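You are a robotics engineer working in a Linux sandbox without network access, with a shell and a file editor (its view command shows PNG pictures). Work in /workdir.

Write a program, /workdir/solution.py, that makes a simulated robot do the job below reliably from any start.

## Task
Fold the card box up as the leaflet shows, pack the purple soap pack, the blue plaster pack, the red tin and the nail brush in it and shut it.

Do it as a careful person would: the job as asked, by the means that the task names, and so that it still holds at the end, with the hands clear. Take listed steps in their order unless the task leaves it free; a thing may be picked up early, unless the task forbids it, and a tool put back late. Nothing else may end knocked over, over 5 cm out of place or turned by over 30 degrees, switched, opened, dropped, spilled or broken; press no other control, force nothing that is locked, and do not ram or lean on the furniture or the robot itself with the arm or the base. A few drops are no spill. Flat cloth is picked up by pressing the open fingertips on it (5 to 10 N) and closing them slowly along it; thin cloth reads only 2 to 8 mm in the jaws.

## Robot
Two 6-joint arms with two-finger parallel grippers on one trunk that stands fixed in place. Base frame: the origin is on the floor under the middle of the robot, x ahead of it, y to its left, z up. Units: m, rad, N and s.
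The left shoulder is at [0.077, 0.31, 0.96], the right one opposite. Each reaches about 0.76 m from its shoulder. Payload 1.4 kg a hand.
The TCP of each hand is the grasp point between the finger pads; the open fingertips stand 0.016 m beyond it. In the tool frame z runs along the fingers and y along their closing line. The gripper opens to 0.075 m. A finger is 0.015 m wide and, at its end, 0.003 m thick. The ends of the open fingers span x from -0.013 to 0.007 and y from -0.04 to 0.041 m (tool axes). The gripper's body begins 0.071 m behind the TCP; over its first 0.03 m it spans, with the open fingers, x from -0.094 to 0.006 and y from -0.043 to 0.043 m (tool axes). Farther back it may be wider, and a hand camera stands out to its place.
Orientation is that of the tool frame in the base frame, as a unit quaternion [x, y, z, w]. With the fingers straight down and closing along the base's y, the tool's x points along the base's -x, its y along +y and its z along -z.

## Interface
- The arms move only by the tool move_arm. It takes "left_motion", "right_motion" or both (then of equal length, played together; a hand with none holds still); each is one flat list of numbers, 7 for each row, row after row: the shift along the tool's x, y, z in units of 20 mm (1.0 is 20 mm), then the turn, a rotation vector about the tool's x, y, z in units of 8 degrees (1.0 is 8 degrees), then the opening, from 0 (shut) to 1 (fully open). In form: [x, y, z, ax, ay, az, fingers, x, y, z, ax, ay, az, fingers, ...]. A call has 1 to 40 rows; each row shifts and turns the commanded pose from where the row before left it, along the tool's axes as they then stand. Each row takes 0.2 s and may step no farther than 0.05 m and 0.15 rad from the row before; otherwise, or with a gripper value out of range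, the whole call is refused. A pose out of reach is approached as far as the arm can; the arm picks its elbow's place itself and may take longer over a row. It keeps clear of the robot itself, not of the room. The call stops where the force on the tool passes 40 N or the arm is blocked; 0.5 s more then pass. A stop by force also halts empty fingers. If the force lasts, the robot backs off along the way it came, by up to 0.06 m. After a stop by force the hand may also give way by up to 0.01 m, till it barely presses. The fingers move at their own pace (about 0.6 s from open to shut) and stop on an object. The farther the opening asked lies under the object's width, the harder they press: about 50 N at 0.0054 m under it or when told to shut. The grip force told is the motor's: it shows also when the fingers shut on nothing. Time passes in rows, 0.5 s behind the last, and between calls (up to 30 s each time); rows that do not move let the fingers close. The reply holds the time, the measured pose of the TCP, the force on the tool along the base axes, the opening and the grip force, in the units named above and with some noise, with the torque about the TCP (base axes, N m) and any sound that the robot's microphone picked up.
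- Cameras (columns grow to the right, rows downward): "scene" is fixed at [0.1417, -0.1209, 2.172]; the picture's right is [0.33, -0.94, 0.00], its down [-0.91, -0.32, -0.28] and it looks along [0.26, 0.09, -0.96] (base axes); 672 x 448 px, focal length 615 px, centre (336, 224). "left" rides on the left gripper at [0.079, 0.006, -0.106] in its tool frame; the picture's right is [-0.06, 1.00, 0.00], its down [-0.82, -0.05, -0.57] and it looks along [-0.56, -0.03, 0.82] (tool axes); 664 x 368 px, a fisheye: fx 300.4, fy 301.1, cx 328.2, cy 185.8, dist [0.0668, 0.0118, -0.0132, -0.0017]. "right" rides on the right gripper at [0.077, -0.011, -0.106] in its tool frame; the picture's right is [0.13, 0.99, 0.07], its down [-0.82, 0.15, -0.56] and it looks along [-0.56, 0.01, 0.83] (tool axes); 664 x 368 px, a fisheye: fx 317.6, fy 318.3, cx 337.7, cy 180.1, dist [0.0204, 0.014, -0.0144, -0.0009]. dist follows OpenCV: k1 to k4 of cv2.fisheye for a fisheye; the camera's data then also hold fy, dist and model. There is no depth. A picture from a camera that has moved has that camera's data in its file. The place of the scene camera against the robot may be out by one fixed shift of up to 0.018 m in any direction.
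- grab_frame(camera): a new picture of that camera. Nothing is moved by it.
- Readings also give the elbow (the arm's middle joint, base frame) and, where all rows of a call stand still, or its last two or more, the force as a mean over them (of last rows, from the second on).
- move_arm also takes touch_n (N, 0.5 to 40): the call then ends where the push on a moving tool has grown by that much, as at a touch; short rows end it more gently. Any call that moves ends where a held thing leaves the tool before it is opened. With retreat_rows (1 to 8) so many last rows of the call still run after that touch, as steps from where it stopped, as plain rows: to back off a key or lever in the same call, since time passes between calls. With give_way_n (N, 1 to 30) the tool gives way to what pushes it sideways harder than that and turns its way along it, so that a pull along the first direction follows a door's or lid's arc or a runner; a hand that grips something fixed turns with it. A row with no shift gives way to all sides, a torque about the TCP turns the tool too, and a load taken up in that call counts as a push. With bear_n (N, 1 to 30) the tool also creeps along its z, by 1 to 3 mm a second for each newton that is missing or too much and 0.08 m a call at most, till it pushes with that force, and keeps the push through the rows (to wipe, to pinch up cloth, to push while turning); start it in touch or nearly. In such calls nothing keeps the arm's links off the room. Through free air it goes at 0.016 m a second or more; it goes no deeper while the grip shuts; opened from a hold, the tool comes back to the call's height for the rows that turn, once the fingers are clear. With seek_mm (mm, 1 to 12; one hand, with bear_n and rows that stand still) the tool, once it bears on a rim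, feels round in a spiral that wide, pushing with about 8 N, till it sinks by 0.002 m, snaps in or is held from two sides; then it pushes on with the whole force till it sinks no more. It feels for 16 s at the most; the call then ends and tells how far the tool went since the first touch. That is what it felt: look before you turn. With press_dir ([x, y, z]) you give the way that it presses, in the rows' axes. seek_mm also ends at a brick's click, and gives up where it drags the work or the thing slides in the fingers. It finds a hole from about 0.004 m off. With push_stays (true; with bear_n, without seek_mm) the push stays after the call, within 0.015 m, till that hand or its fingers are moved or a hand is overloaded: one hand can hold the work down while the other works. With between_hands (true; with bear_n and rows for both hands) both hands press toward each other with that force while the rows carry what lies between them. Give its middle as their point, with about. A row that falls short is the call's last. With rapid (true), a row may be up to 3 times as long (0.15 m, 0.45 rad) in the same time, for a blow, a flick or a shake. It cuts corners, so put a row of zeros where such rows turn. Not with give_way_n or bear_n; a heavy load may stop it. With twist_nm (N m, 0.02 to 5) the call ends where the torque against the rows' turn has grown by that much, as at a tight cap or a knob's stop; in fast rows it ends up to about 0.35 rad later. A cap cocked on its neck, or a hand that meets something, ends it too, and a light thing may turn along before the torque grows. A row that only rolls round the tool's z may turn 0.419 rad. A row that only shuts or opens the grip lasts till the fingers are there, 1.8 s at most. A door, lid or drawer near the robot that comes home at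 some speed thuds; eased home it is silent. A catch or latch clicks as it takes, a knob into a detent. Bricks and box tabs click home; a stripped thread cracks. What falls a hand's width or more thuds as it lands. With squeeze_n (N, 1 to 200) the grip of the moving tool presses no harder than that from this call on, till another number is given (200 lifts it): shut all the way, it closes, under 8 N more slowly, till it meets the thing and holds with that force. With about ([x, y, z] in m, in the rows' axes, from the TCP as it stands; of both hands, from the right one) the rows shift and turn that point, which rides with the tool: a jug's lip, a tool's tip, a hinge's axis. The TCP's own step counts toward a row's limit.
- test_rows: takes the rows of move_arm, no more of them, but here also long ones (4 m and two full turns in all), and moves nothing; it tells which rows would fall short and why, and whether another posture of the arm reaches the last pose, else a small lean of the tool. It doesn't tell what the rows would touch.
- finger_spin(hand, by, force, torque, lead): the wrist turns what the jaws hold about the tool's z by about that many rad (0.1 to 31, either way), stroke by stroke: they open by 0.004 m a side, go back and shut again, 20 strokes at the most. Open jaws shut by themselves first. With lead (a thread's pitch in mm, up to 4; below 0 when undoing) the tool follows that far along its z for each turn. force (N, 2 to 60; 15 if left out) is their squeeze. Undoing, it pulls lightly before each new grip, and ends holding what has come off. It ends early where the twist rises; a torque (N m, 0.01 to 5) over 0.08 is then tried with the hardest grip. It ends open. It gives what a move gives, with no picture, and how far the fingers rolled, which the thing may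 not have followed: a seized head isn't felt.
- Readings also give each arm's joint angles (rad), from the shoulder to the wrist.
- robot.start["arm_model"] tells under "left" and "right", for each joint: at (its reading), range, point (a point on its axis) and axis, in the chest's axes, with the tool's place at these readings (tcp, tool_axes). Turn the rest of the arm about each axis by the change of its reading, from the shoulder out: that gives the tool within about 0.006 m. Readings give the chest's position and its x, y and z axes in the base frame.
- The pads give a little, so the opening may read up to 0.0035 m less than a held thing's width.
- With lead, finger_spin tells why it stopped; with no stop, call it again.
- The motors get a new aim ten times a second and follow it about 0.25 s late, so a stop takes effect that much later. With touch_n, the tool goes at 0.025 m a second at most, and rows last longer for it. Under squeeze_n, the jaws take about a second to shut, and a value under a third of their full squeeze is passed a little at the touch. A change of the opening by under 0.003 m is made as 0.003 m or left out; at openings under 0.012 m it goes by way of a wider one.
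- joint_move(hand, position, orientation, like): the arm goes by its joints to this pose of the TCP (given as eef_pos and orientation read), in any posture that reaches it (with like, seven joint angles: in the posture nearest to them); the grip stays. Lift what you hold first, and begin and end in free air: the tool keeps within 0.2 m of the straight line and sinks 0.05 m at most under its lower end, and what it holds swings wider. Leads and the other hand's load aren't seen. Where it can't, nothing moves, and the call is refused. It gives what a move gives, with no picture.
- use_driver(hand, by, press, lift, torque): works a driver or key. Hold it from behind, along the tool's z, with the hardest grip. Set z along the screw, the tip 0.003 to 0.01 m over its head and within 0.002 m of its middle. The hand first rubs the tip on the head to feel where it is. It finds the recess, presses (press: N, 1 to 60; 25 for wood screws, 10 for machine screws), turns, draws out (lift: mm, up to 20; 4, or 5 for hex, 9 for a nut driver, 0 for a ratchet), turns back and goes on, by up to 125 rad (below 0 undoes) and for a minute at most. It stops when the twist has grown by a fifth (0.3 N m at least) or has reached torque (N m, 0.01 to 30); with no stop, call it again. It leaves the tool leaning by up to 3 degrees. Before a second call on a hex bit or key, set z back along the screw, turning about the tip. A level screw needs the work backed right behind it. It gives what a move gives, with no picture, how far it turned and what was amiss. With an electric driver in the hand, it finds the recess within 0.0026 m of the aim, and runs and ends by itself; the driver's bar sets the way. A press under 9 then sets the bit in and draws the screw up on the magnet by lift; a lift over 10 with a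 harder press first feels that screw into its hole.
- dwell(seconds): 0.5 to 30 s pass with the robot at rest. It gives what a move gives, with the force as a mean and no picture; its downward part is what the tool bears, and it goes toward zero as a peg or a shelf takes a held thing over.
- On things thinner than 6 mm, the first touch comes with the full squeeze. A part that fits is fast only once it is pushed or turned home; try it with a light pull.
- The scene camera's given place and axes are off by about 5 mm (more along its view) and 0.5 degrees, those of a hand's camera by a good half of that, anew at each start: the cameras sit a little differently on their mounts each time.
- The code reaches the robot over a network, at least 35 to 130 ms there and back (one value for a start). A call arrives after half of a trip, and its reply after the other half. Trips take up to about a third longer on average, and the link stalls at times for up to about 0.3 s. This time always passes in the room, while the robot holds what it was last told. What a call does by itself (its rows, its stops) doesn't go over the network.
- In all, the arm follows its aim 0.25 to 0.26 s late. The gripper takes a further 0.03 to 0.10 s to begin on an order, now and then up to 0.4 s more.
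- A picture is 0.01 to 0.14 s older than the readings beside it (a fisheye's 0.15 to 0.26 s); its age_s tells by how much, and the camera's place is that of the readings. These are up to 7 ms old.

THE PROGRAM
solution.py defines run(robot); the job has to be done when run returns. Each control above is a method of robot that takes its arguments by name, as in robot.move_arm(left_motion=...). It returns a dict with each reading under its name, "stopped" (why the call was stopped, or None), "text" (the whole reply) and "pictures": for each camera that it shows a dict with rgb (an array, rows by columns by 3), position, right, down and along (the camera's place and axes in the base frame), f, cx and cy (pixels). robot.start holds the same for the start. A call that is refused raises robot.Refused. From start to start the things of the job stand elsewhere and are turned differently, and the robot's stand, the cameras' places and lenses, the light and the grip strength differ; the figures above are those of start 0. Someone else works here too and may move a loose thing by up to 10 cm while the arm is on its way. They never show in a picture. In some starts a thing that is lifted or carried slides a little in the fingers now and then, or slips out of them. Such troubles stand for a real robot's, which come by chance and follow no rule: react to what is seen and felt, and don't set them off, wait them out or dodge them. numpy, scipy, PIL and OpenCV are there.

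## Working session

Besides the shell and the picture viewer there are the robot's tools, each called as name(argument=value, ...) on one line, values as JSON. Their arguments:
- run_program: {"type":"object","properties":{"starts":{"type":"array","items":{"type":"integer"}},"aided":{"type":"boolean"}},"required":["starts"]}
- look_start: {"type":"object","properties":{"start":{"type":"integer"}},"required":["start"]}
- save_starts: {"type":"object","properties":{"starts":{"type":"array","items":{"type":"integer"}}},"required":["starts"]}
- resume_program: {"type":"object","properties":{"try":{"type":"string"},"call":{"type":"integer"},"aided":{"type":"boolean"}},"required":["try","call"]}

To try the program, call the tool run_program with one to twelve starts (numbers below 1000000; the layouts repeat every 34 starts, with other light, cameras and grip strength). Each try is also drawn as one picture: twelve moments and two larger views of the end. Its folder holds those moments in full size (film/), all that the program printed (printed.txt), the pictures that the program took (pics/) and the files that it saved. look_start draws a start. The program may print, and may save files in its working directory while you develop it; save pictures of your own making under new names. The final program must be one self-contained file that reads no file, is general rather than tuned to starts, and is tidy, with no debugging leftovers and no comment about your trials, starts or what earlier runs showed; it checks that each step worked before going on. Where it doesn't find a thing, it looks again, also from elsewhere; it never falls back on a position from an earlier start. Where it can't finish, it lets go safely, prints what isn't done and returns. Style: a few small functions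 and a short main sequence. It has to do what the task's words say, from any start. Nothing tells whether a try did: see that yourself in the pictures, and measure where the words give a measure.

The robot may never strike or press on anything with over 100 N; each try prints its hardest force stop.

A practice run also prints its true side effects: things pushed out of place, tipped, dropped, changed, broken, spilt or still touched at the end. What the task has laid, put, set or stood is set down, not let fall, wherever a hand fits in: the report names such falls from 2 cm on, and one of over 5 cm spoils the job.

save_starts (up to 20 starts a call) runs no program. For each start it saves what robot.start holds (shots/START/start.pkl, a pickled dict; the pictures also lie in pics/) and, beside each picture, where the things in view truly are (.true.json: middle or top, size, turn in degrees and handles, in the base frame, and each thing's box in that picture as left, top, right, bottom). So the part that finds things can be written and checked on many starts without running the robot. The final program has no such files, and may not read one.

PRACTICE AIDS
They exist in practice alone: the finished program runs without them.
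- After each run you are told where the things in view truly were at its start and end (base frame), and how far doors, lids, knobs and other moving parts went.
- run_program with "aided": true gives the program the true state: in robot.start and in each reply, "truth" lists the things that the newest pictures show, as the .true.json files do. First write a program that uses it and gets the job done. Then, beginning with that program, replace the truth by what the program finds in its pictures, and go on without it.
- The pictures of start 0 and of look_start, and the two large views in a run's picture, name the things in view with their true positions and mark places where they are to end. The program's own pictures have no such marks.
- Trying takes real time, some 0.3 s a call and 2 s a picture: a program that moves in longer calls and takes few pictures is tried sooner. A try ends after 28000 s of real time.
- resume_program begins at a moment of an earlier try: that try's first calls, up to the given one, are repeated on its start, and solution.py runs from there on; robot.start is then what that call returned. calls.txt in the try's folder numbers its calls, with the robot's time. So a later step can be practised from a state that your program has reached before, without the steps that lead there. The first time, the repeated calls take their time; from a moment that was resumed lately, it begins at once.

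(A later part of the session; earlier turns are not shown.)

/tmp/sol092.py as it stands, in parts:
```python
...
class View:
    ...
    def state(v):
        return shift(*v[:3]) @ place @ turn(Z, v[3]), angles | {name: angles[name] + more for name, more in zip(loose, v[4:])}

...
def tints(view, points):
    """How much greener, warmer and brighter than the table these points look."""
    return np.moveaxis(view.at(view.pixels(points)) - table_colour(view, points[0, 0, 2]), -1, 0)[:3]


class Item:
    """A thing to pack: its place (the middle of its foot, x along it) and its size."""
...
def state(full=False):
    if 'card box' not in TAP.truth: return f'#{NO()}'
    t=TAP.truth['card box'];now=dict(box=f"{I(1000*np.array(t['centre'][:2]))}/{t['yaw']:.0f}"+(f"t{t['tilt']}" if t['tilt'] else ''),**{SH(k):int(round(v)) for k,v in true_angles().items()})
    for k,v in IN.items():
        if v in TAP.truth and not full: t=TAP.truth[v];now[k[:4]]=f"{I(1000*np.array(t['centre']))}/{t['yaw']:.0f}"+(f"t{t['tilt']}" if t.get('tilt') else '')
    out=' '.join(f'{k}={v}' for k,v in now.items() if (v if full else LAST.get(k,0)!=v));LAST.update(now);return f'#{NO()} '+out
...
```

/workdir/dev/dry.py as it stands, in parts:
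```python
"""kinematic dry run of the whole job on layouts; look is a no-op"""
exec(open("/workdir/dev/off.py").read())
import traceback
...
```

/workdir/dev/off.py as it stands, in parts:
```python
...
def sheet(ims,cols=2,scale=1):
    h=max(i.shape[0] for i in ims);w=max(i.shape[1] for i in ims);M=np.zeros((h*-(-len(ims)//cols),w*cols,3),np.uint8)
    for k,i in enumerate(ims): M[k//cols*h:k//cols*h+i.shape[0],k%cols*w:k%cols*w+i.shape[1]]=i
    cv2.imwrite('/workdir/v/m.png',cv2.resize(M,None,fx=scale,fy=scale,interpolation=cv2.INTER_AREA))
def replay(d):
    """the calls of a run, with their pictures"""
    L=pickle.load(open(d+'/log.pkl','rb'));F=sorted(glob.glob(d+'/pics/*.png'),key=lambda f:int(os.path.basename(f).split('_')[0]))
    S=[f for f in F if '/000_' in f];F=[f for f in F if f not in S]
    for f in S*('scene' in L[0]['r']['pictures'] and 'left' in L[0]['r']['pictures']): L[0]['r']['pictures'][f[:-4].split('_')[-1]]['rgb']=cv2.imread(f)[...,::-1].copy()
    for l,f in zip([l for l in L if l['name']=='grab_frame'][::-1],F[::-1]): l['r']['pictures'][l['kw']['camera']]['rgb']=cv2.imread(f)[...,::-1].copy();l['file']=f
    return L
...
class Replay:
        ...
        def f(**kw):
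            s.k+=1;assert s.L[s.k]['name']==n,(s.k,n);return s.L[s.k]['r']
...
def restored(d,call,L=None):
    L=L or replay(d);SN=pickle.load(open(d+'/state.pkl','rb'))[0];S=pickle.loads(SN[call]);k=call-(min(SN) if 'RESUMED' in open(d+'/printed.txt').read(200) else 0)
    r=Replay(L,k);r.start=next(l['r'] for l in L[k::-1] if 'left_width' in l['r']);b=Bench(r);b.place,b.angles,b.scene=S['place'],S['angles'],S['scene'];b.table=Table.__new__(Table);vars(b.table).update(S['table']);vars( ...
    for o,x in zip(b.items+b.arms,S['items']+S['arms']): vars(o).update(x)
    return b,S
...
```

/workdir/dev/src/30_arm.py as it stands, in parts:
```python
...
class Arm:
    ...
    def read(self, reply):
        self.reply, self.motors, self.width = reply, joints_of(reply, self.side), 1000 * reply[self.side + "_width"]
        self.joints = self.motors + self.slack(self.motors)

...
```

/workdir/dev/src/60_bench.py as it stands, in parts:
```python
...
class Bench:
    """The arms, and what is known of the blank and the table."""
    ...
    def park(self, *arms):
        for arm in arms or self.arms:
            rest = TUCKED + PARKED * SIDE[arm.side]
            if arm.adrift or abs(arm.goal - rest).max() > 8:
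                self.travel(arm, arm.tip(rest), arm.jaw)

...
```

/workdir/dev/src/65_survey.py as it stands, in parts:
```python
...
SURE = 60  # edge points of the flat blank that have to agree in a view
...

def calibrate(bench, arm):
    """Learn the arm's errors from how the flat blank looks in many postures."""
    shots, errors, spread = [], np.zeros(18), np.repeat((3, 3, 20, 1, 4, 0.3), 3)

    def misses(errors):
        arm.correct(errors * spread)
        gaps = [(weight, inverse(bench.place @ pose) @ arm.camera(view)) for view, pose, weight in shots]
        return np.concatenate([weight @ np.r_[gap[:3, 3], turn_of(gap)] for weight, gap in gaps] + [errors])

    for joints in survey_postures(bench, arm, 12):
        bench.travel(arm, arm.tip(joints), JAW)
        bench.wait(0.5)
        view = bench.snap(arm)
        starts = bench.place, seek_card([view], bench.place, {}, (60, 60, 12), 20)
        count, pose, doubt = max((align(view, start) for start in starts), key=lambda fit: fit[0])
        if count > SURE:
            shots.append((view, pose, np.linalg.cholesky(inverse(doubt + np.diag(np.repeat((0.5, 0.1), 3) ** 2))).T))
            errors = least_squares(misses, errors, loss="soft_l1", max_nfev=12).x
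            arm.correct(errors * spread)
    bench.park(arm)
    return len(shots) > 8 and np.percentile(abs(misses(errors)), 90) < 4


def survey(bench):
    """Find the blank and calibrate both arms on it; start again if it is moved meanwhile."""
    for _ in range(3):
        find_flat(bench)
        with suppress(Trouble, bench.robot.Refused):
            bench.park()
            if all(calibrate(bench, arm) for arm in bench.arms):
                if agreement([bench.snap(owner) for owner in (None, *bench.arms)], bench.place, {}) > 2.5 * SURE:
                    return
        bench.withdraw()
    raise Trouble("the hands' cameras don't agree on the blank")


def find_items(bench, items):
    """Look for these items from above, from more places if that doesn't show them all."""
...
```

View /workdir/v/m.png

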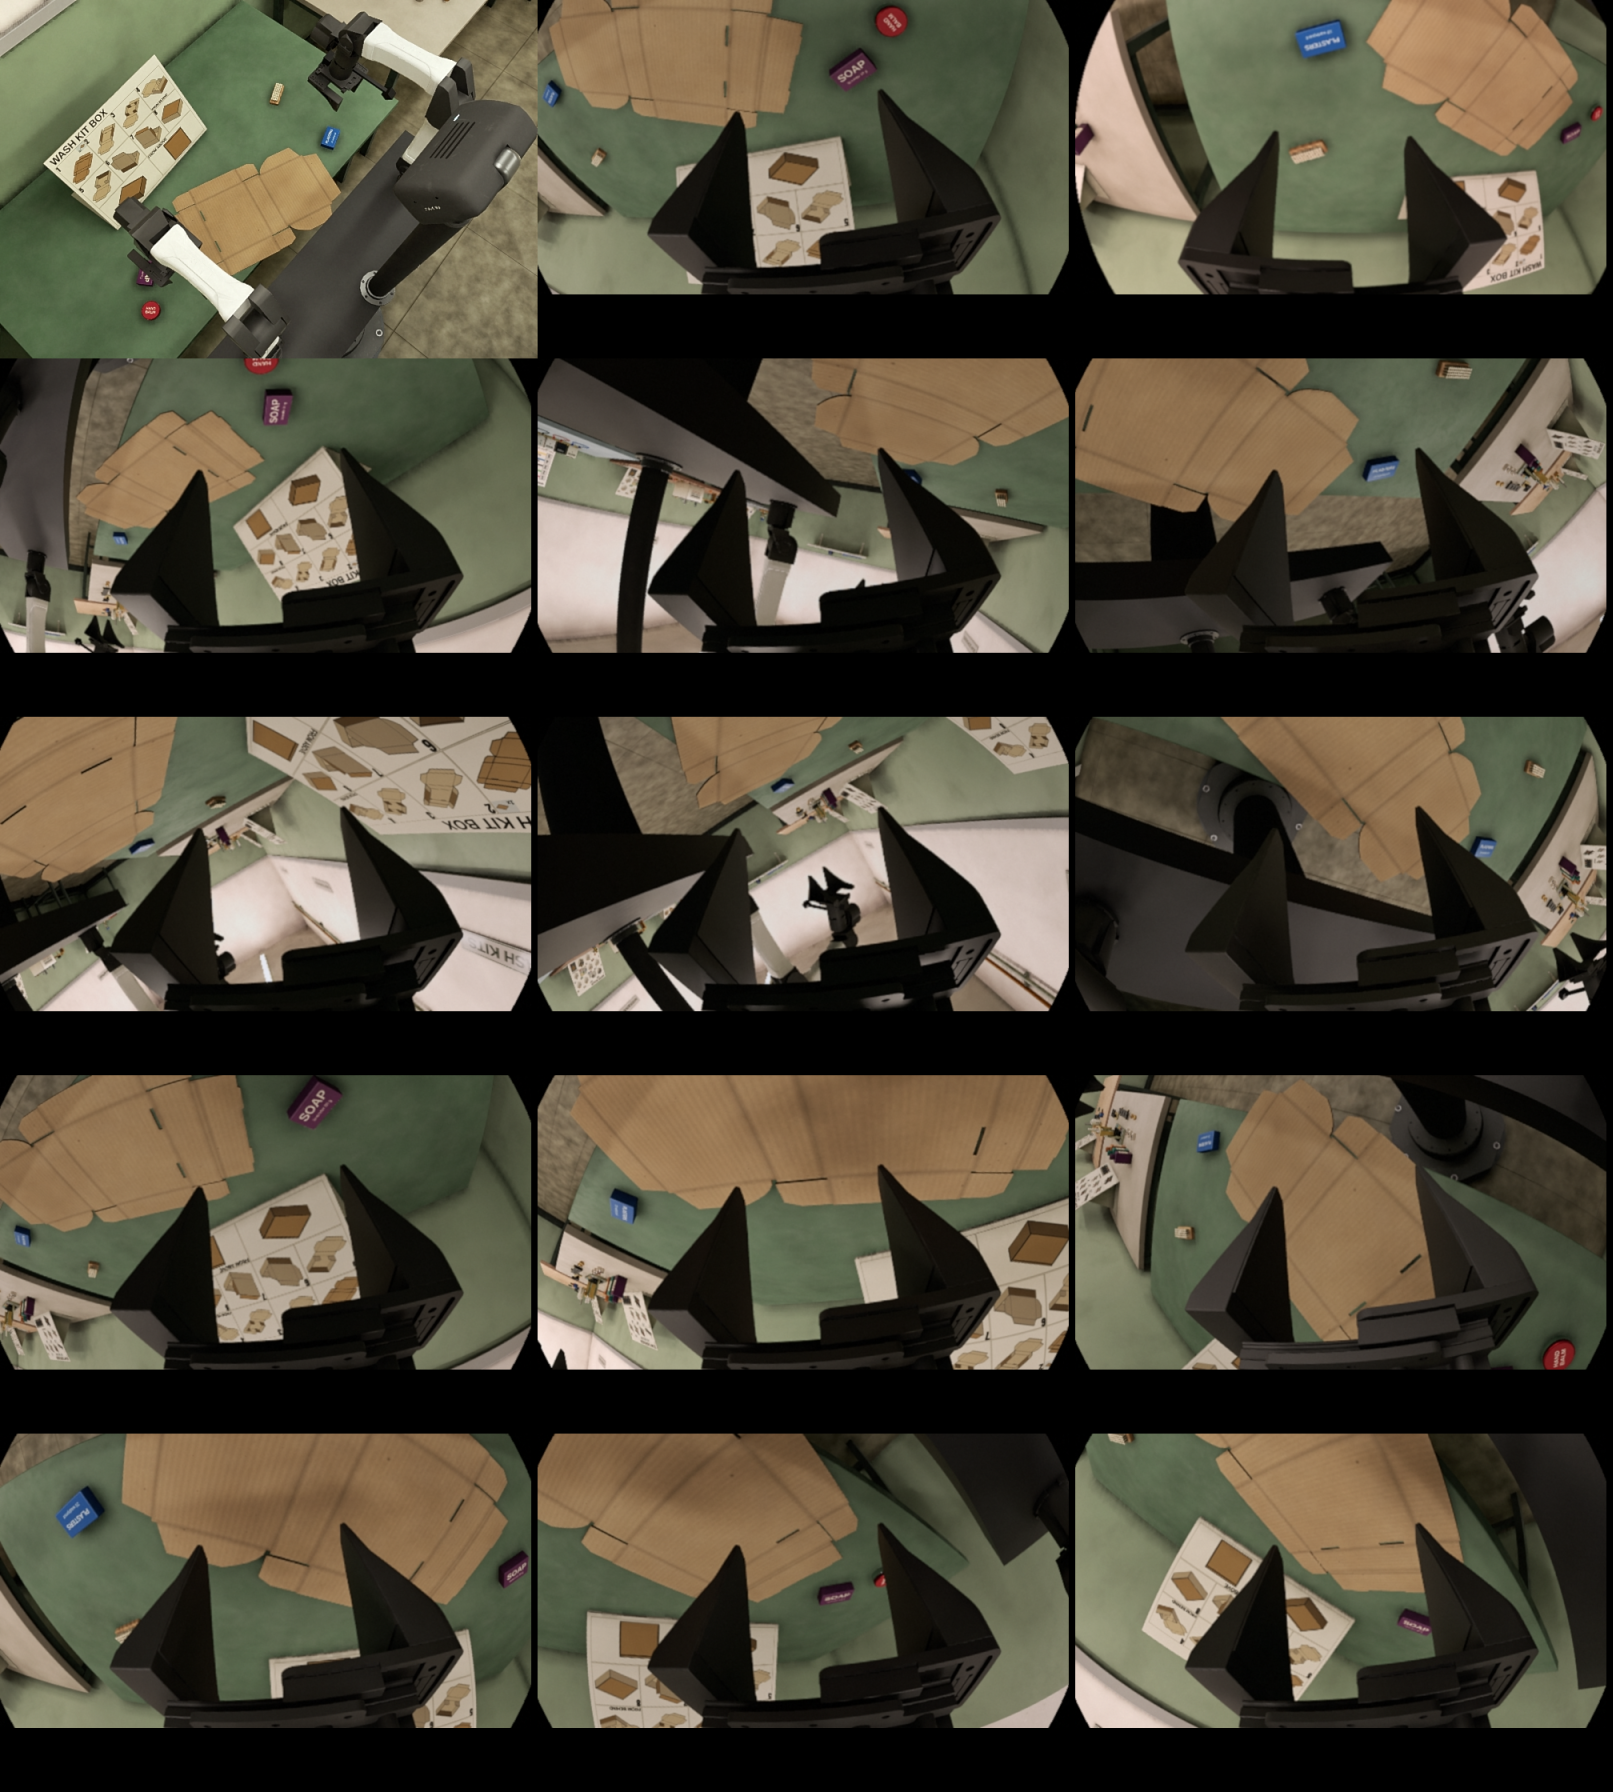

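```bash
cd /workdir/dev; cat src/30_arm.py; cat > /tmp/cal.py <<'E'
exec(open('/workdir/dev/off.py').read())
import inspect
src=open('/workdir/dev/src/65_survey.py').read()
a=src.index('def calibrate');b_=src.index('def survey(')
c=src[a:b_].replace('if count > SURE:','CN.append(count)\n        if count > TH:').replace('    bench.park(arm)\n','    bench.park(arm)\n    m=abs(misses(errors));k=iter(m[:-18].reshape(-1,6).max(1));print("  ",arm.side[0]," ".join("%.0f(%s)"%(n,"%.1f"%next(k) if n>TH else "-") for n in CN),"p90 %.1f"%np.percentile(m,90));CN.clear()\n')
CN=[];TH=35;exec(c)
for d in sys.argv[1:]:
    print(d[-12:]);L=replay(d);r=Replay(L);b=Bench(r)
    try: survey(b)
    except Exception as e: print('  ',repr(e),['%.0f'%n for n in CN]);CN.clear()
E
./py /tmp/cal.py /workdir/runs/099_start* > /tmp/c1.txt 2>&1 & ./py /tmp/cal.py /workdir/runs/098_start* >/tmp/c2.txt 2>&1; wait; cat /tmp/c1.txt /tmp/c2.txt
```

```text
# ---------------------------------------------------------------- moving an arm

STIFFNESS = np.radians([80, 80, 80, 10, 10, 10])  # N m a degree
FRICTION = np.array([0.2, 0.18, 0.77, 0.63, 0.63, 0.5])  # degrees that a joint trails its aim
PLAY = np.array([0.17, 0.07, 0.04, 0.04, 0.05, 0.05])  # degrees that a link trails its motor
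FLEX = np.array([0.05, 0.05, 0.05, 0.37, 0.37, 0.37])  # degrees a N m
SAG = np.array([0, 1.4, 0.8, 3.7, 5.7, 0])  # degrees for each metre that a joint holds the hand out


def step(tip, jaw, force=(0, 0, 0), lever=0.0, at=None):
    """A point of a path; the force is exerted at that point, or that far from the middle along the closing line."""
    return tip, jaw, np.r_[force, np.cross(lever * tip[:3, 1] if at is None else at - tip[:3, 3], force) / 1000]


class Arm:
    """One arm. Its soft joints are aimed ahead by their friction and by the load that is wanted."""

    def __init__(self, robot, side):
        self.robot, self.side, self.other, self.adrift, self.clicks = robot, side, None, True, 0
        self.zero, self.base, self.mount = np.zeros(6), np.eye(4), np.eye(4)  # errors of the readings, the stand and the camera's place
        self.restart(robot.start)
        self.jaw = self.width

    def correct(self, errors):
        self.zero, self.mount = errors[:6], nudge(errors[12:15], errors[15:])
        self.base = nudge(shoulder(self.side) + errors[6:9], errors[9:12]) @ shift(*-shoulder(self.side))

    def read(self, reply):
        self.reply, self.motors, self.width = reply, joints_of(reply, self.side), 1000 * reply[self.side + "_width"]
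        self.joints = self.motors + self.slack(self.motors)

    def restart(self, reply):
        self.lead, self.load = np.zeros(6), np.zeros(6)
        self.read(reply)
        self.aim, self.goal = tip_of(reply, self.side), self.joints

    def tip(self, joints):
        return self.base @ link_frames(self.side, joints + self.zero)[-1]

    @property
    def pose(self):
        return self.tip(self.joints)

    @property
    def target(self):
        return self.tip(self.goal)

    @property
    def lag(self):
        return (self.pose - self.target)[:3, 3]

    def camera(self, view):
        return self.tip(view.joints) @ view.mount @ self.mount

    def solve(self, tips):
        joints = solve_joints(self.side, inverse(self.base) @ tips) - self.zero
        elbow = (joints[..., 2] + 64) / 2
        distrust = 3 * max(abs(self.zero[3]) - 2, 0)  # an arm with large errors is stretched far only as a last resort
        elbow = np.maximum(elbow - distrust, np.minimum(elbow, 1 + elbow / 15))
        return joints, np.minimum(np.minimum(joints - LOW, HIGH - joints).min(-1), elbow)

    def balls(self, joints):
        frames = link_frames(self.side, joints + self.zero)
        return carry(self.base, np.stack([carry(frames[int(b[0])], b[1:4]) for b in BULK], axis=-2))

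    def sees(self, joints, points):
        """The share of these points that the hand's camera has in sight past the fingers."""
        x, y, z = np.moveaxis(carry(inverse(self.tip(joints)), points) - LENS, -1, 0)
        return ((abs(atan(-x, z) - 26) < 17) & (atan(abs(y), np.hypot(x, z)) < 50)).mean(-1)

    def levers(self, joints, at=(0, 0, 0)):
        """The joints' torques for each unit of force and moment at this point of the hand."""
        *frames, tip = link_frames(self.side, joints)
        axes = np.stack([frame[..., :3, :3] @ axis for frame, (_, axis) in zip(frames, LINKS)], axis=-2)
        spans = np.stack([carry(tip, at) - frame[..., :3, 3] for frame in frames], axis=-2)
        return np.concatenate([np.cross(axes, spans) / 1000, axes], axis=-1)

    def slack(self, joints):
        """How far the links stand off their motors: by their weight, by the play in the gears and by the load."""
        sag = SAG * self.levers(joints, (-44, 0, -112))[:, 2]
        return -sag - PLAY * np.clip(self.lead / FRICTION, -1, 1) - FLEX * (self.levers(joints) @ self.load)

    def drag(self, joints):
        """The shoulder's friction grows with the weight that it holds out."""
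        frames = link_frames(self.side, joints)
        spans = [length((frames[k][:3, 3] - shoulder(self.side))[:2]) - 20 for k in (2, 3, 4, 6)]
        return FRICTION + np.eye(6)[1] * abs(np.dot(spans, (1.2, 0.48, 1.2, 0.34))) / 1000

    def aim_for(self, tip, load):
        joints = self.solve(tip)[0]
        drag = self.drag(joints)
        self.lead = np.clip(self.lead + 10 * (joints - self.goal), np.minimum(-drag, self.lead), np.maximum(drag, self.lead))
        self.goal, self.load = joints, load
        aim = joints - self.slack(joints) + self.lead + self.levers(joints) @ load / STIFFNESS
        return link_frames(self.side, np.clip(aim, LOW, HIGH))[-1]

    def note(self, reply):
        self.clicks += reply.get("heard", "").count("click")
        for arm in (self, self.other):
            (arm.restart if reply["stopped"] else arm.read)(reply)
            arm.adrift |= bool(reply["stopped"])
        if reply["stopped"]:
            raise Trouble(reply["stopped"])

    def regain(self):
        """Make the commanded pose known again, after a call that was cut short."""
        tool = self.aim @ inverse(TIP)
        self.note(self.robot.joint_move(hand=self.side, position=(tool[:3, 3] / 1000).tolist(),
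                                        orientation=Rotation.from_matrix(tool[:3, :3]).as_quat().tolist(),
                                        like=self.reply[self.side + "_joint angles"]))
        self.adrift = False

    def send(self, aims, **options):
        play({self: aims}, **options)

    def move(self, *path, **options):
        together({self: path}, **options)

    def grip(self, jaw, squeeze=200):
        self.send([(self.aim, jaw)] * 3, squeeze_n=squeeze)

    def release(self, back=40, jaw=30):
        if self.load.any():
            self.send([(self.aim, max(self.jaw, self.width + 1))])
        self.move(step(self.target, max(self.jaw, self.width)), step(self.target, jaw), step(self.target @ shift(z=-back), jaw), pace=8, squeeze_n=200)

    def lift(self, height=70):
        jaw = self.jaw or 30
        self.move(step(self.pose, jaw), step(shift(z=height) @ self.pose, jaw), pace=10)

    def insist(self, direction, within=2, tries=8):
        """Push harder in this direction till the fingertips get there."""
        for _ in range(tries):
            lack = -self.lag @ direction
            if lack < within:
                return
            self.move((self.target, self.jaw, self.load + np.r_[direction * min(0.2 * lack + 0.3, 1.5), 0, 0, 0]))

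    def push(self):
        """The force that the fingertips exert, from how far the joints trail."""
        weight = 1 / (self.drag(self.joints) * STIFFNESS)
        torque = (solve_joints(self.side, self.aim) - self.motors - self.lead) * STIFFNESS
        return np.linalg.lstsq(self.levers(self.joints)[:, :3] * weight[:, None], torque * weight, rcond=None)[0]

    def stance(self, points, lean=0, sway=0, roll=0):
        """Fingers down at these points, leaning back toward the shoulder and sideways, and rolled."""
        x, y, z = np.moveaxis(np.asarray(points, float), -1, 0)
        bearing = atan(y - shoulder(self.side)[1], x - shoulder(self.side)[0])
        return shift(x, y, z) @ turn(Z, bearing) @ turn(-Y, lean) @ turn(X, sway) @ turn(Z, roll) @ DOWN


def play(aims, **options):
    """Play equally long lists of (aim, jaw), one for each arm that moves, as rows."""
    rows, trail, first = {arm: [] for arm in aims}, {arm: [arm.aim] for arm in aims}, next(iter(aims))
    for point in zip(*aims.values()):
        ways = [TIP @ inverse(arm.aim) @ aim @ inverse(TIP) for arm, (aim, _) in zip(aims, point)]
        count = int(max(max(length(way[:3, 3]) / 45, length(turn_of(way)) / 8) for way in ways)) + 1
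        for arm, way, (aim, jaw) in zip(aims, ways, point):
            marks = between(np.eye(4), way, count + 1)
            for part in inverse(marks[:-1]) @ marks[1:]:
                rows[arm].append([*part[:3, 3] / 20, *turn_of(part) / 8, np.clip(jaw / JAW, 0, 1)])
            trail[arm] += list(arm.aim @ inverse(TIP) @ marks[1:] @ TIP)
            arm.aim, arm.jaw = aim, jaw
    for k in range(0, len(rows[first]), 40):
        reply = first.robot.move_arm(**{arm.side + "_motion": np.ravel(rows[arm][k:k + 40]).tolist() for arm in aims}, **options)
        if "left the tool" in (reply["stopped"] or ""):  # also said when card gives way in the jaws: go on
            for arm in (first, first.other):
                arm.aim, arm.adrift = tip_of(reply, arm.side), True
            near = np.argmin([length((aim - first.aim)[:3].ravel() * np.tile((50, 50, 50, 1), 3)) for aim, _ in aims[first]])
            if first.other not in aims and first.other.load.any():
                first.other.send([(first.other.aim_for(first.other.target, first.other.load), first.other.jaw)])
            return play({arm: rest[near:] for arm, rest in aims.items()}, **options)
        first.note(reply)
        if short := re.search(r"(\w+) hand out of reach.*?\(row (\d+).*?short by ([\d.]+) m", reply["text"]):
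            return cut_short(trail, short[1], k + int(short[2]), 1000 * float(short[3]), options)


def cut_short(trail, side, row, lack, options):
    """A call ended in this row, with one hand lacking that much. If the aims are nearly reached, that will do."""
    for arm, aims in trail.items():
        stride = length((aims[row] - aims[row - 1])[:3, 3])
        arm.aim = blend(aims[row], aims[row - 1], (arm.side == side) * lack / max(stride, lack, 1))
        arm.goal, arm.adrift = arm.joints, True
    if any(length((arm.aim - aims[-1])[:3, 3]) > 40 for arm, aims in trail.items()):
        raise Trouble(f"the {side} hand fell short")
    arm.note(arm.robot.move_arm(**{arm.side + "_motion": [0] * 6 + [min(arm.jaw / JAW, 1)] for arm in trail}, **options))


def together(paths, pace=25, **options):
    """The arms go through their steps in straight lines and in time with each other, pace mm a row."""
    fine = {arm: [(arm.target, arm.jaw, arm.load)] for arm in paths}
    for steps in zip(*paths.values()):
        count = 0
        for way, (tip, jaw, _) in zip(fine.values(), steps):
            gap = inverse(way[-1][0]) @ tip
            count = max(count, length(gap[:3, 3]) / pace, abs(jaw - way[-1][1]) / pace, length(turn_of(gap)) / min(6, pace))
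        for way, (tip, jaw, load) in zip(fine.values(), steps):
            tip0, jaw0, load0 = way[-1]
            way += [(blend(tip0, tip, k), jaw0 + k * (jaw - jaw0), load0 + k * (load - load0)) for k in np.linspace(0, 1, int(count) + 2)[1:]]
    for arm, way in fine.items():
        if arm.solve(np.array([tip for tip, _, _ in way[1:]]))[1].min() < -5.5:
            raise Trouble(f"out of the {arm.side} hand's reach")
    play({arm: [(arm.aim_for(tip, load), jaw) for tip, jaw, load in way[1:] + way[-1:]] for arm, way in fine.items()}, **options)
099_start129
   l 107(1.2) 50(0.9) 46(1.0) 62(3.0) 46(1.0) 52(0.9) 99(1.1) 79(0.9) 46(0.4) 95(2.0) 89(0.9) 87(1.0) 85(2.4) p90 1.1
   AssertionError((52, 'dwell')) []
099_start130
   l 133(1.6) 107(0.9) 104(1.3) 165(1.3) 104(1.0) 128(1.3) 132(0.9) 117(1.4) 122(0.9) 101(1.5) 145(1.4) 131(1.3) 114(0.8) p90 1.2
   r 146(2.3) 150(0.6) 102(1.2) 119(1.5) 102(0.5) 124(0.8) 122(1.2) 109(1.0) 123(0.7) 137(0.7) 123(1.9) 109(1.8) 115(0.6) p90 1.0
099_start132
   l 103(1.3) 121(1.5) 36(1.2) 79(1.3) 109(1.4) 147(1.2) 110(0.9) 104(1.2) 96(0.7) 73(0.7) 131(0.9) 105(0.5) 122(1.1) p90 1.1
   r 125(2.7) 91(1.5) 82(1.3) 90(0.9) 101(1.5) 102(0.9) 80(0.8) 112(1.3) 76(1.3) 122(1.3) 74(1.0) 107(0.5) 104(0.8) p90 1.0
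099_start133
   l 126(1.6) 128(1.1) 80(1.0) 118(2.2) 93(1.0) 74(1.2) 76(1.9) 97(2.3) 83(3.8) 113(1.6) 93(1.0) 72(1.7) 65(2.7) p90 1.6
   r 156(2.6) 103(1.4) 83(1.1) 126(0.8) 106(0.7) 89(1.6) 69(2.0) 105(1.0) 118(0.8) 92(1.2) 105(0.9) 107(0.8) 104(1.2) p90 1.1
099_start134
   l 123(2.3) 157(0.7) 93(4.9) 114(1.1) 104(0.4) 114(1.3) 116(2.3) 124(1.5) 129(0.7) 130(1.0) 115(1.2) 144(4.8) 156(0.7) p90 1.4
   r 150(1.4) 112(1.0) 107(1.6) 103(0.9) 125(0.8) 106(1.1) 122(1.7) 107(1.2) 129(1.8) 93(1.2) 124(1.2) 97(1.4) 137(0.4) p90 1.2
099_start135
   l 147(1.5) 116(1.4) 147(1.9) 129(1.0) 139(1.9) 138(0.7) 108(1.5) 149(1.2) 145(0.5) 145(2.6) 124(2.8) 155(1.2) 156(5.2) p90 1.5
   r 152(1.7) 110(1.7) 106(0.6) 100(0.6) 113(1.0) 111(1.2) 120(2.8) 108(0.9) 89(0.9) 103(0.8) 103(0.4) 108(1.4) 93(0.3) p90 0.9
098_start121
   AssertionError((42, 'dwell')) ['142', '120', '120', '97', '144', '125', '119', '131', '125', '112']
098_start122
   AssertionError((36, 'move_arm')) ['126', '84', '65', '147', '90', '66', '77', '74']
098_start123
   IndexError('list index out of range') ['90', '127', '131', '70', '70', '109']
098_start125
   AssertionError((42, 'dwell')) ['132', '119', '77', '76', '89', '86', '93', '102', '101', '85']
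098_start127
   AssertionError((36, 'dwell')) ['92', '79', '75', '73', '120', '115', '135', '133']
098_start153
   AssertionError((48, 'move_arm')) ['80', '100', '112', '86', '47', '105', '120', '80', '115', '105', '105', '103']
```

```bash
cd /workdir/dev; cat src/60_bench.py; cat > /tmp/v.py <<'E'
exec(open('/workdir/dev/off.py').read())
F=sorted(glob.glob('/workdir/runs/099_start130/pics/*.png'))
F=[f for f in F if 108<int(os.path.basename(f)[:3])<165]
print([os.path.basename(f) for f in F[:20]])
sheet([cv2.imread(f) for f in F[3:15]],3,0.8)
E
./py /tmp/v.py
```

```text
# ---------------------------------------------------------------- the two arms at the table

TUCKED = np.array([0.0, 0, 5, -12, 0, 0])  # hand drawn in and up
PARKED = np.array([38.0, 0, 0, 0, -20, -80])  # from there, out of the way with the camera on the table's middle
PLATE = (180, np.inf, 895)  # front and top of what the arms stand on
TRUNK = (-30, 0, 0)
SPAN = 620  # how far out to the sides the arms may go
STANCES = np.array(sorted(product((5, 20, 35, 50, 60), (-40, -20, 0, 20, 40), range(-105, 106, 35)),  # lean, sway and roll of a pinning hand
                          key=lambda stance: length(np.divide(stance, (20, 20, 100)))))
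CLEAR, AMPLE = 5.0, 14.0  # mm of room (or thirds of a degree to a joint's end) that do, and that are plenty
FIRM = 12  # N with which a hand pins the blank
Plan = namedtuple("Plan", "score arm option way pin")


def arm_distance(points, balls):
    """How far these points are from an arm, given by its balls in any number of postures."""
    return (cdist(points.reshape(-1, 3), balls.reshape(-1, 3)) - np.resize(RADIUS, balls.size // 3)).min(-1).reshape(points.shape[:-1])


class Bench:
    """The arms, and what is known of the blank and the table."""

    def __init__(self, robot):
        self.robot, self.arms = robot, [Arm(robot, side) for side in SIDE]
        self.arms[0].other, self.arms[1].other = self.arms[::-1]
        self.place, self.angles = shift(420, -60, 740), dict(FLAT)
        self.table, self.scene, self.items, self.views = None, None, [Item(name) for name in KINDS], []

    def snap(self, arm):
        """A view from this arm's hand, or with None from the scene camera."""
        camera = arm.side if arm else "scene"
        view = View(self.robot.grab_frame(camera=camera)["pictures"][camera])
        if arm:
            view.joints, view.mount = arm.joints, inverse(link_frames(arm.side, arm.motors)[-1]) @ view.pose
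            view.pose = arm.camera(view)
        elif self.scene is not None:
            view.pose = self.scene
        return view

    def look(self, arm, *changed):
        """Find the blank's place, as this hand has it, and its angles; those of the changed creases may be far from what is expected."""
        self.wait(0.5)
        self.views = [self.snap(owner) for owner in (arm, arm.other, None)]
        fixed, place = LOCKED if self.latched else {}, shift(z=HALF + (self.table.edge - self.place)[2, 3]) @ self.place
        self.place, self.angles = track(self.views, place, self.angles | fixed, changed, fixed)

    def frames(self, state=None, place=np.eye(4)):
        return panel_frames(place, self.angles | (state or {}))

    def wait(self, seconds):
        self.arms[0].note(self.robot.dwell(seconds=seconds))

    @property
    def latched(self):
        return any(arm.clicks for arm in self.arms)

    def lid_arm(self):
        return max(self.arms, key=lambda arm: SIDE[arm.side] * self.place[1, 1])

    def home(self):
        """Where most steps are easy: in the middle, with the lid turned a little toward the robot."""
        side = SIDE[self.lid_arm().side]
        return shift(420, -60 * side, self.place[2, 3]) @ turn(Z, 90 - 80 * side)

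    def room(self, arm, joints, place, state=None, fingers=True, avoid=None):
        """The least room round the arm in these postures: to the table, the robot, the card and the balls to avoid."""
        count = len(RADIUS) - 3 * (not fingers)
        balls, radius = arm.balls(joints)[..., :count, :], RADIUS[:count]
        raised = {k: f for k, f in self.frames(state).items() if carry(f, OUTLINE[k])[:, 2].max() > 6}
        gaps = [card_distance(carry(inverse(place), balls), raised), self.table.distance(balls), SPAN - abs(balls[..., 1]),
                balls[..., 2] - place[2, 3] + 30 * (np.arange(count) >= len(RADIUS) - 3), length(np.maximum(balls - PLATE, 0)),
                length((balls - shoulder(arm.side))[..., :2]) - 70 + np.maximum(balls[..., 2] - 1060, 200 * (BULK[:count, 0] == 1)),
                length((balls - shoulder(arm.other.side))[..., :2]) - 130, length((balls - TRUNK)[..., :2]) - 80]
        if avoid is not None:
            gaps.append(arm_distance(balls, avoid) - 15)
        return (np.min(gaps, axis=0) - radius).min(-1)

    def rate(self, arm, ways, states, place, **checks):
        """The room that each way (poses in the blank's frame, one for each state of the card, further ones for the first) leaves this arm."""
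        joints, margin = arm.solve(place @ ways)
        score = np.minimum(3 * margin.min(-1), AMPLE)
        for k, state in zip(range(ways.shape[1]), states + states[:1] * ways.shape[1]):
            ok = score > 0
            if ok.any():
                score[ok] = np.minimum(score[ok], self.room(arm, joints[ok, k], place, state, **checks))
        return score

    def over(self, tips, back=0):
        """These poses at one spot, raised clear of the card there and drawn back."""
        card, spot = card_points(self.frames()), np.reshape(tips, (-1, 4, 4))[0, :3, 3]
        return shift(z=card[length((card - spot)[:, :2]) < 25, 2].max(initial=50) + 30 - spot[2]) @ tips @ shift(z=-back)

    def find_pin(self, arm, spots, states, place, avoid=None, late=False, back=0):
        """The room and the pose for a hand that holds the blank at one of these spots: points to press on, or lists of poses; the first are best.
        If late, it comes when the arm to avoid is in its first posture already."""
        best = 0, None
        for spot in spots:
            if fingers := np.ndim(spot) == 1:
                spot = inverse(place) @ arm.stance(carry(place, (*spot, HALF)[:3]), *STANCES.T)
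            tips = np.array(spot)[:, None]
            if self.table.margin((place @ spot[0])[:3, 3]) > 12:
                joints = arm.solve(place @ spot)[0]
                aimed = arm.balls(joints - fingers * FIRM * arm.levers(joints)[..., 2] / STIFFNESS)
                gaps = np.minimum(length(np.maximum(aimed - PLATE, 0)) + 15, np.inf if avoid is None else arm_distance(aimed, avoid) - 10)
                score = np.min([self.rate(arm, np.repeat(tips, len(states), 1), states, place, fingers=fingers, avoid=avoid),
                                self.rate(arm, self.over(tips, back), [{}], place, avoid=avoid[0] if late else None), (gaps - RADIUS).min(-1)], axis=0)
                k = np.argmax(score - np.linspace(0, 2, len(score)))
                if score[k] > best[0] + 1:
                    best = score[k], spot[k]
                if best[0] > AMPLE - 2:
                    break
        return best

    def choose(self, options, way, states, cost, arms=None, may_slide=True, on=(), spots=(), **pinning):
        """The best plan for a stroke, with the points "on" over the table and the other hand holding one of the spots, if any.
        Where nothing suits, the blank is first slid elsewhere."""
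        options, arms = list(options), arms or self.arms
        ways, costs = np.array([way(*option) for option in options]), np.array([cost(*option) for option in options])

        def best(place):
            score = np.array([self.rate(arm, ways, states, place, fingers=False) for arm in arms])
            footing = self.table.margin(place[:3, 3]) - 30 if may_slide else AMPLE
            score = np.minimum(score, self.table.margin(carry(place, np.reshape(on, (-1, 3)))).min(initial=footing))
            order = np.argsort(costs - score + 10 * np.maximum(CLEAR - score, 0), axis=None)[:6 if spots else 1]
            plan = Plan(0, *[None] * 4)
            for a, k in zip(*np.unravel_index(order, score.shape)):
                arm, room, pin = arms[a], score[a, k], None
                if spots and room > plan.score + 2:
                    room, pin = self.find_pin(arm.other, spots, states, place, arm.balls(arm.solve(place @ ways[k])[0]), **pinning)
                if min(room, score[a, k]) > plan.score + 2:
                    plan = Plan(min(room, score[a, k]), arm, options[k], ways[k], pin)
            return plan

        for least in (CLEAR, 1):
            if may_slide and best(self.place).score < least:
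                slide(self, self.better_place(lambda place: best(place).score))
        plan = best(self.place)
        if not plan.score:
            raise Trouble("no hand gets there")
        return plan

    def better_place(self, score):
        """A place that the blank can be slid to, near home, with a good score."""
        dx, dy, yaw = np.array(list(product(range(-100, 101, 20), range(-180, 181, 30), range(-56, 57, 8)))).T
        places, card = shift(dx, dy) @ self.home() @ turn(Z, yaw), card_points(self.frames())[::3]
        remote = sum(weight * length(carry(places, card) - carry(at, card)).mean(-1) for weight, at in ((2, self.home()), (1, self.place)))
        best = 0, None
        for tried, place in enumerate(place for place in places[np.argsort(remote)] if self.table.takes(card, between(self.place, place))):
            best = max(best, (score(place), place), key=lambda pair: pair[0])
            if best[0] > max(AMPLE - 2 - tried / 20, CLEAR):
                break
        if best[1] is None:
            raise Trouble("no place on the table suits")
        return best[1]

    def travel(self, arm, tip, jaw):
        """Go through free air, drawing the hand in as far as that takes, or swinging it round under the other arm."""
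        if arm.adrift:
            arm.restart(arm.reply)
        start, end = arm.goal, arm.solve(tip)[0]
        tucks = [[j + tuck * (TUCKED - j) * (0, 1, 1, 1, 1, 0) for j in (start, end)] for tuck in (0, 0.2, 0.4, 0.7, 1)]
        swings, best = [[np.r_[(start[0] + end[0]) / 2, j[1:]]] for j in (start, end)], None
        for corners in tucks + swings:
            path = np.concatenate([np.linspace(a, b, int(abs(b - a).max() / 5) + 2)[1:] for a, b in zip([start] + corners, corners + [end])])
            room = self.room(arm, path, self.place, avoid=arm.other.balls(arm.other.joints))
            if best is None or room.min() > best[0] + 2:
                best = room.min(), path
            if room.min() >= min(25, room[0] - 1, room[-1] - 1):
                break
        arm.move(*(step(pose, jaw) for pose in arm.tip(best[1])), pace=45)
        if arm.adrift:
            with suppress(self.robot.Refused):
                arm.regain()

    def park(self, *arms):
        for arm in arms or self.arms:
            rest = TUCKED + PARKED * SIDE[arm.side]
            if arm.adrift or abs(arm.goal - rest).max() > 8:
                self.travel(arm, arm.tip(rest), arm.jaw)

    def approach(self, arm, tip, jaw):
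        """Bring a hand to this pose over the blank, and see from there that the blank is still in its place."""
        place = self.place
        self.travel(arm, place @ tip, jaw)
        self.look(arm)
        if length(((self.place - place) @ tip)[:3, 3]) > 22:
            raise Trouble("the box has moved")
        if arm.joints[2] < -15:
            self.place = trimmed(self.views[0], self.place, self.angles)

    def press(self, arm, pin, force=-FIRM * Z, back=0):
        """Bring the shut fingers down to this pose on the blank, from that far back, and press with this force."""
        if pin is None:
            raise Trouble("no hand gets there")
        self.approach(arm, self.over(pin, back), 2)
        tip = self.place @ pin
        arm.move(step(shift(z=12) @ tip, 2), pace=15)
        arm.move(step(tip, 2), step(tip, 2, self.place[:3, :3] @ force), pace=6)

    def take(self, arm, tip, jaw):
        arm.move(step(tip, jaw), pace=12)
        arm.grip(0)
        if arm.width < 1:
            raise Trouble("the jaws missed the card")

    def clamp(self, arm, pin):
        self.approach(arm, self.over(pin), 40)
        self.take(arm, self.place @ pin, 40)

    def begin(self, plan, jaw, hold=None):
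        """Set the holding hand, if any, and bring the working hand to the last pose of its way, which is where it starts from."""
        if plan.pin is None:
            self.park(plan.arm.other)
        else:
            self.park(plan.arm)
            (hold or self.press)(plan.arm.other, plan.pin)
            self.angles["tilt"] = int(plan.pin[1, 3] > CREASE["back"][1, 3] and self.angles["back"] > 15)
        self.approach(plan.arm, plan.way[-1], jaw)

    def end(self, plan, *changed):
        """Take both hands away and see what has come of a stroke."""
        self.park(plan.arm)
        if plan.pin is not None:
            plan.arm.other.lift()
        self.park()
        self.look(plan.arm, *changed)

    def withdraw(self):
        """Let go and take both hands away, from wherever they are; a hand that pins the blank goes last."""
        low = sorted((arm for arm in self.arms if arm.pose[2, 3] < self.place[2, 3] + 250), key=lambda arm: length(arm.load))
        for arm in (arm for arm in low * 2 if arm in low):
            with suppress(Trouble, self.robot.Refused):
                arm.move(step(arm.pose, min(arm.jaw, arm.width)), step(arm.pose, min(arm.width + 20, JAW)), pace=8)
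                arm.move(*(step(shift(z=20) @ arm.target @ shift(z=-back), JAW) for back in (10, 65)), pace=12, squeeze_n=200)
                low.remove(arm)
        for arm in self.arms * 2:
            with suppress(Trouble, self.robot.Refused):
                self.park(arm)
['112_right.png', '114_scene.png', '115_left.png', '116_right.png', '117_scene.png', '120_left.png', '124_left.png', '129_right.png', '132_right.png', '137_left.png', '140_left.png', '145_right.png', '148_right.png', '153_left.png', '156_left.png', '161_right.png', '164_right.png']
```

View /workdir/v/m.png

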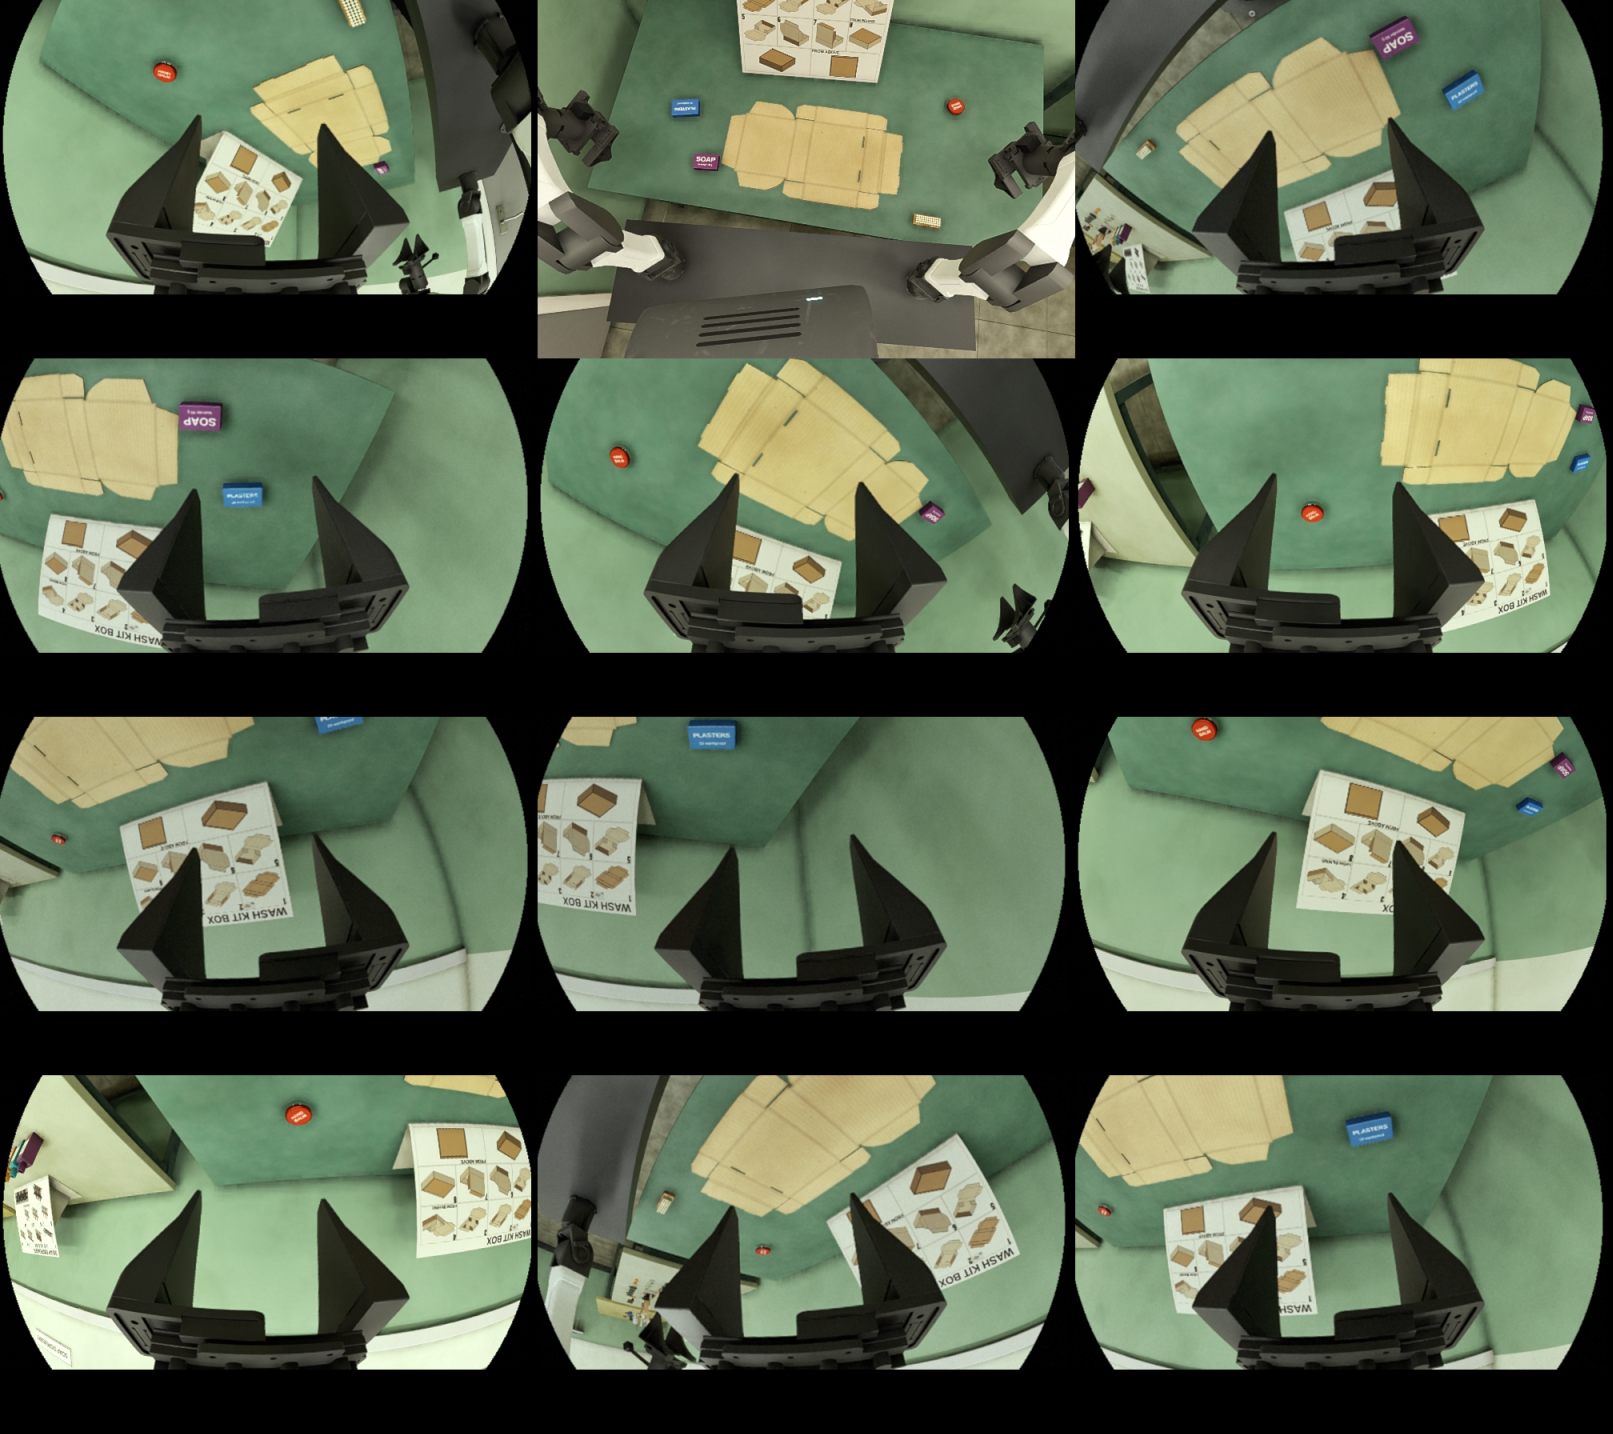

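```bash
cd /workdir/dev; cat > /tmp/fi.py <<'E'
exec(open('/workdir/dev/off.py').read())
ims=[]
for d in sys.argv[1:]:
    d='/workdir/runs/'+d;L=replay(d);SN=pickle.load(open(d+'/state.pkl','rb'))[0];b,S=restored(d,min(SN),L)
    print(open(d+'/printed.txt').readline()[:170])
    _s,_m=Item.seek,Item.measure
    def seek(s,views,points,free):
        o=_s(s,views,points,free);print('seek',s.name,o,s.place[:3,3])
        if 'nail' in s.name:
            own, table = np.zeros((2, *free.shape))
            for view in views:
                green, warm, bright = tints(view, points)
                own += cv2.morphologyEx(np.uint8(s.test(green, warm, bright)), cv2.MORPH_CLOSE, np.ones((5, 5)))
                table += np.hypot(green, warm) < 0.16
            share = (own - table) * free / (own + table + 1)
            ims.append(cv2.resize(np.uint8(np.dstack([free*80,np.clip(-share,0,1)*150,np.clip(share,0,1)*255]))[::-1,::-1],None,fx=1.5,fy=1.5))
        return o
    def measure(s,*a):
        o=_m(s,*a);print(' meas',o,s.place[:3,3],s.size);return o
    Item.seek,Item.measure=seek,measure
    try: find_items(b,b.items)
    except Exception as e: print(repr(e))
    Item.seek,Item.measure=_s,_m
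sheet(ims,3)
E
./py /tmp/fi.py 099_start130 099_start135
```

```text
  find_flat #1 box=412,-90/-4 soap=359,285,751/-89 plas=523,372,751/98 tin=590,-441,751/118 nail=236,-354,752/-95 |l -103,357,262 e1,-3,-1 F0,1,0 w74.9

seek soap pack True [374.  286.  747.5]
 meas True [373.8 280.  747.5] [73.7 46.1]
seek plaster pack True [538.  362.  747.5]
 meas True [537.2 363.3 747.5] [83.2 49.1]
seek tin True [ 598.  -450.   747.5]
 meas True [ 596.  -447.4  747.5] [46.9 46.5]
seek nail brush True [ 602.  -454.   747.5]
 meas False [ 602.  -454.   747.5] [82 32]
seek nail brush True [ 602.  -454.   747.5]
 meas False [ 602.  -454.   747.5] [82 32]
seek nail brush True [ 602.  -454.   747.5]
 meas False [ 602.  -454.   747.5] [82 32]
Trouble("the nail brush isn't in sight")
  find_flat #1 box=468,6/26 soap=697,-201,761/135 plas=568,433,759/-9 tin=418,-249,758/-165 nail=302,358,761/-132 |l -105,359,261 e-2,-1,-1 F0,0,1 w75.0

seek soap pack True [ 690.  -186.   759.1]
 meas True [ 698.  -192.   759.1] [79.  51.3]
seek plaster pack True [542.  434.  759.1]
 meas True [548.  434.3 759.1] [70.6 46.4]
seek tin True [ 422.  -254.   759.1]
 meas True [ 420.7 -250.2  759.1] [48.9 48.5]
seek nail brush True [ 426.  -254.   759.1]
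 meas False [ 426.  -254.   759.1] [82 32]
seek nail brush True [ 426.  -254.   759.1]
 meas False [ 426.  -254.   759.1] [82 32]
seek nail brush True [ 422.  -254.   759.1]
 meas False [ 422.  -254.   759.1] [82 32]
Trouble("the nail brush isn't in sight")
```

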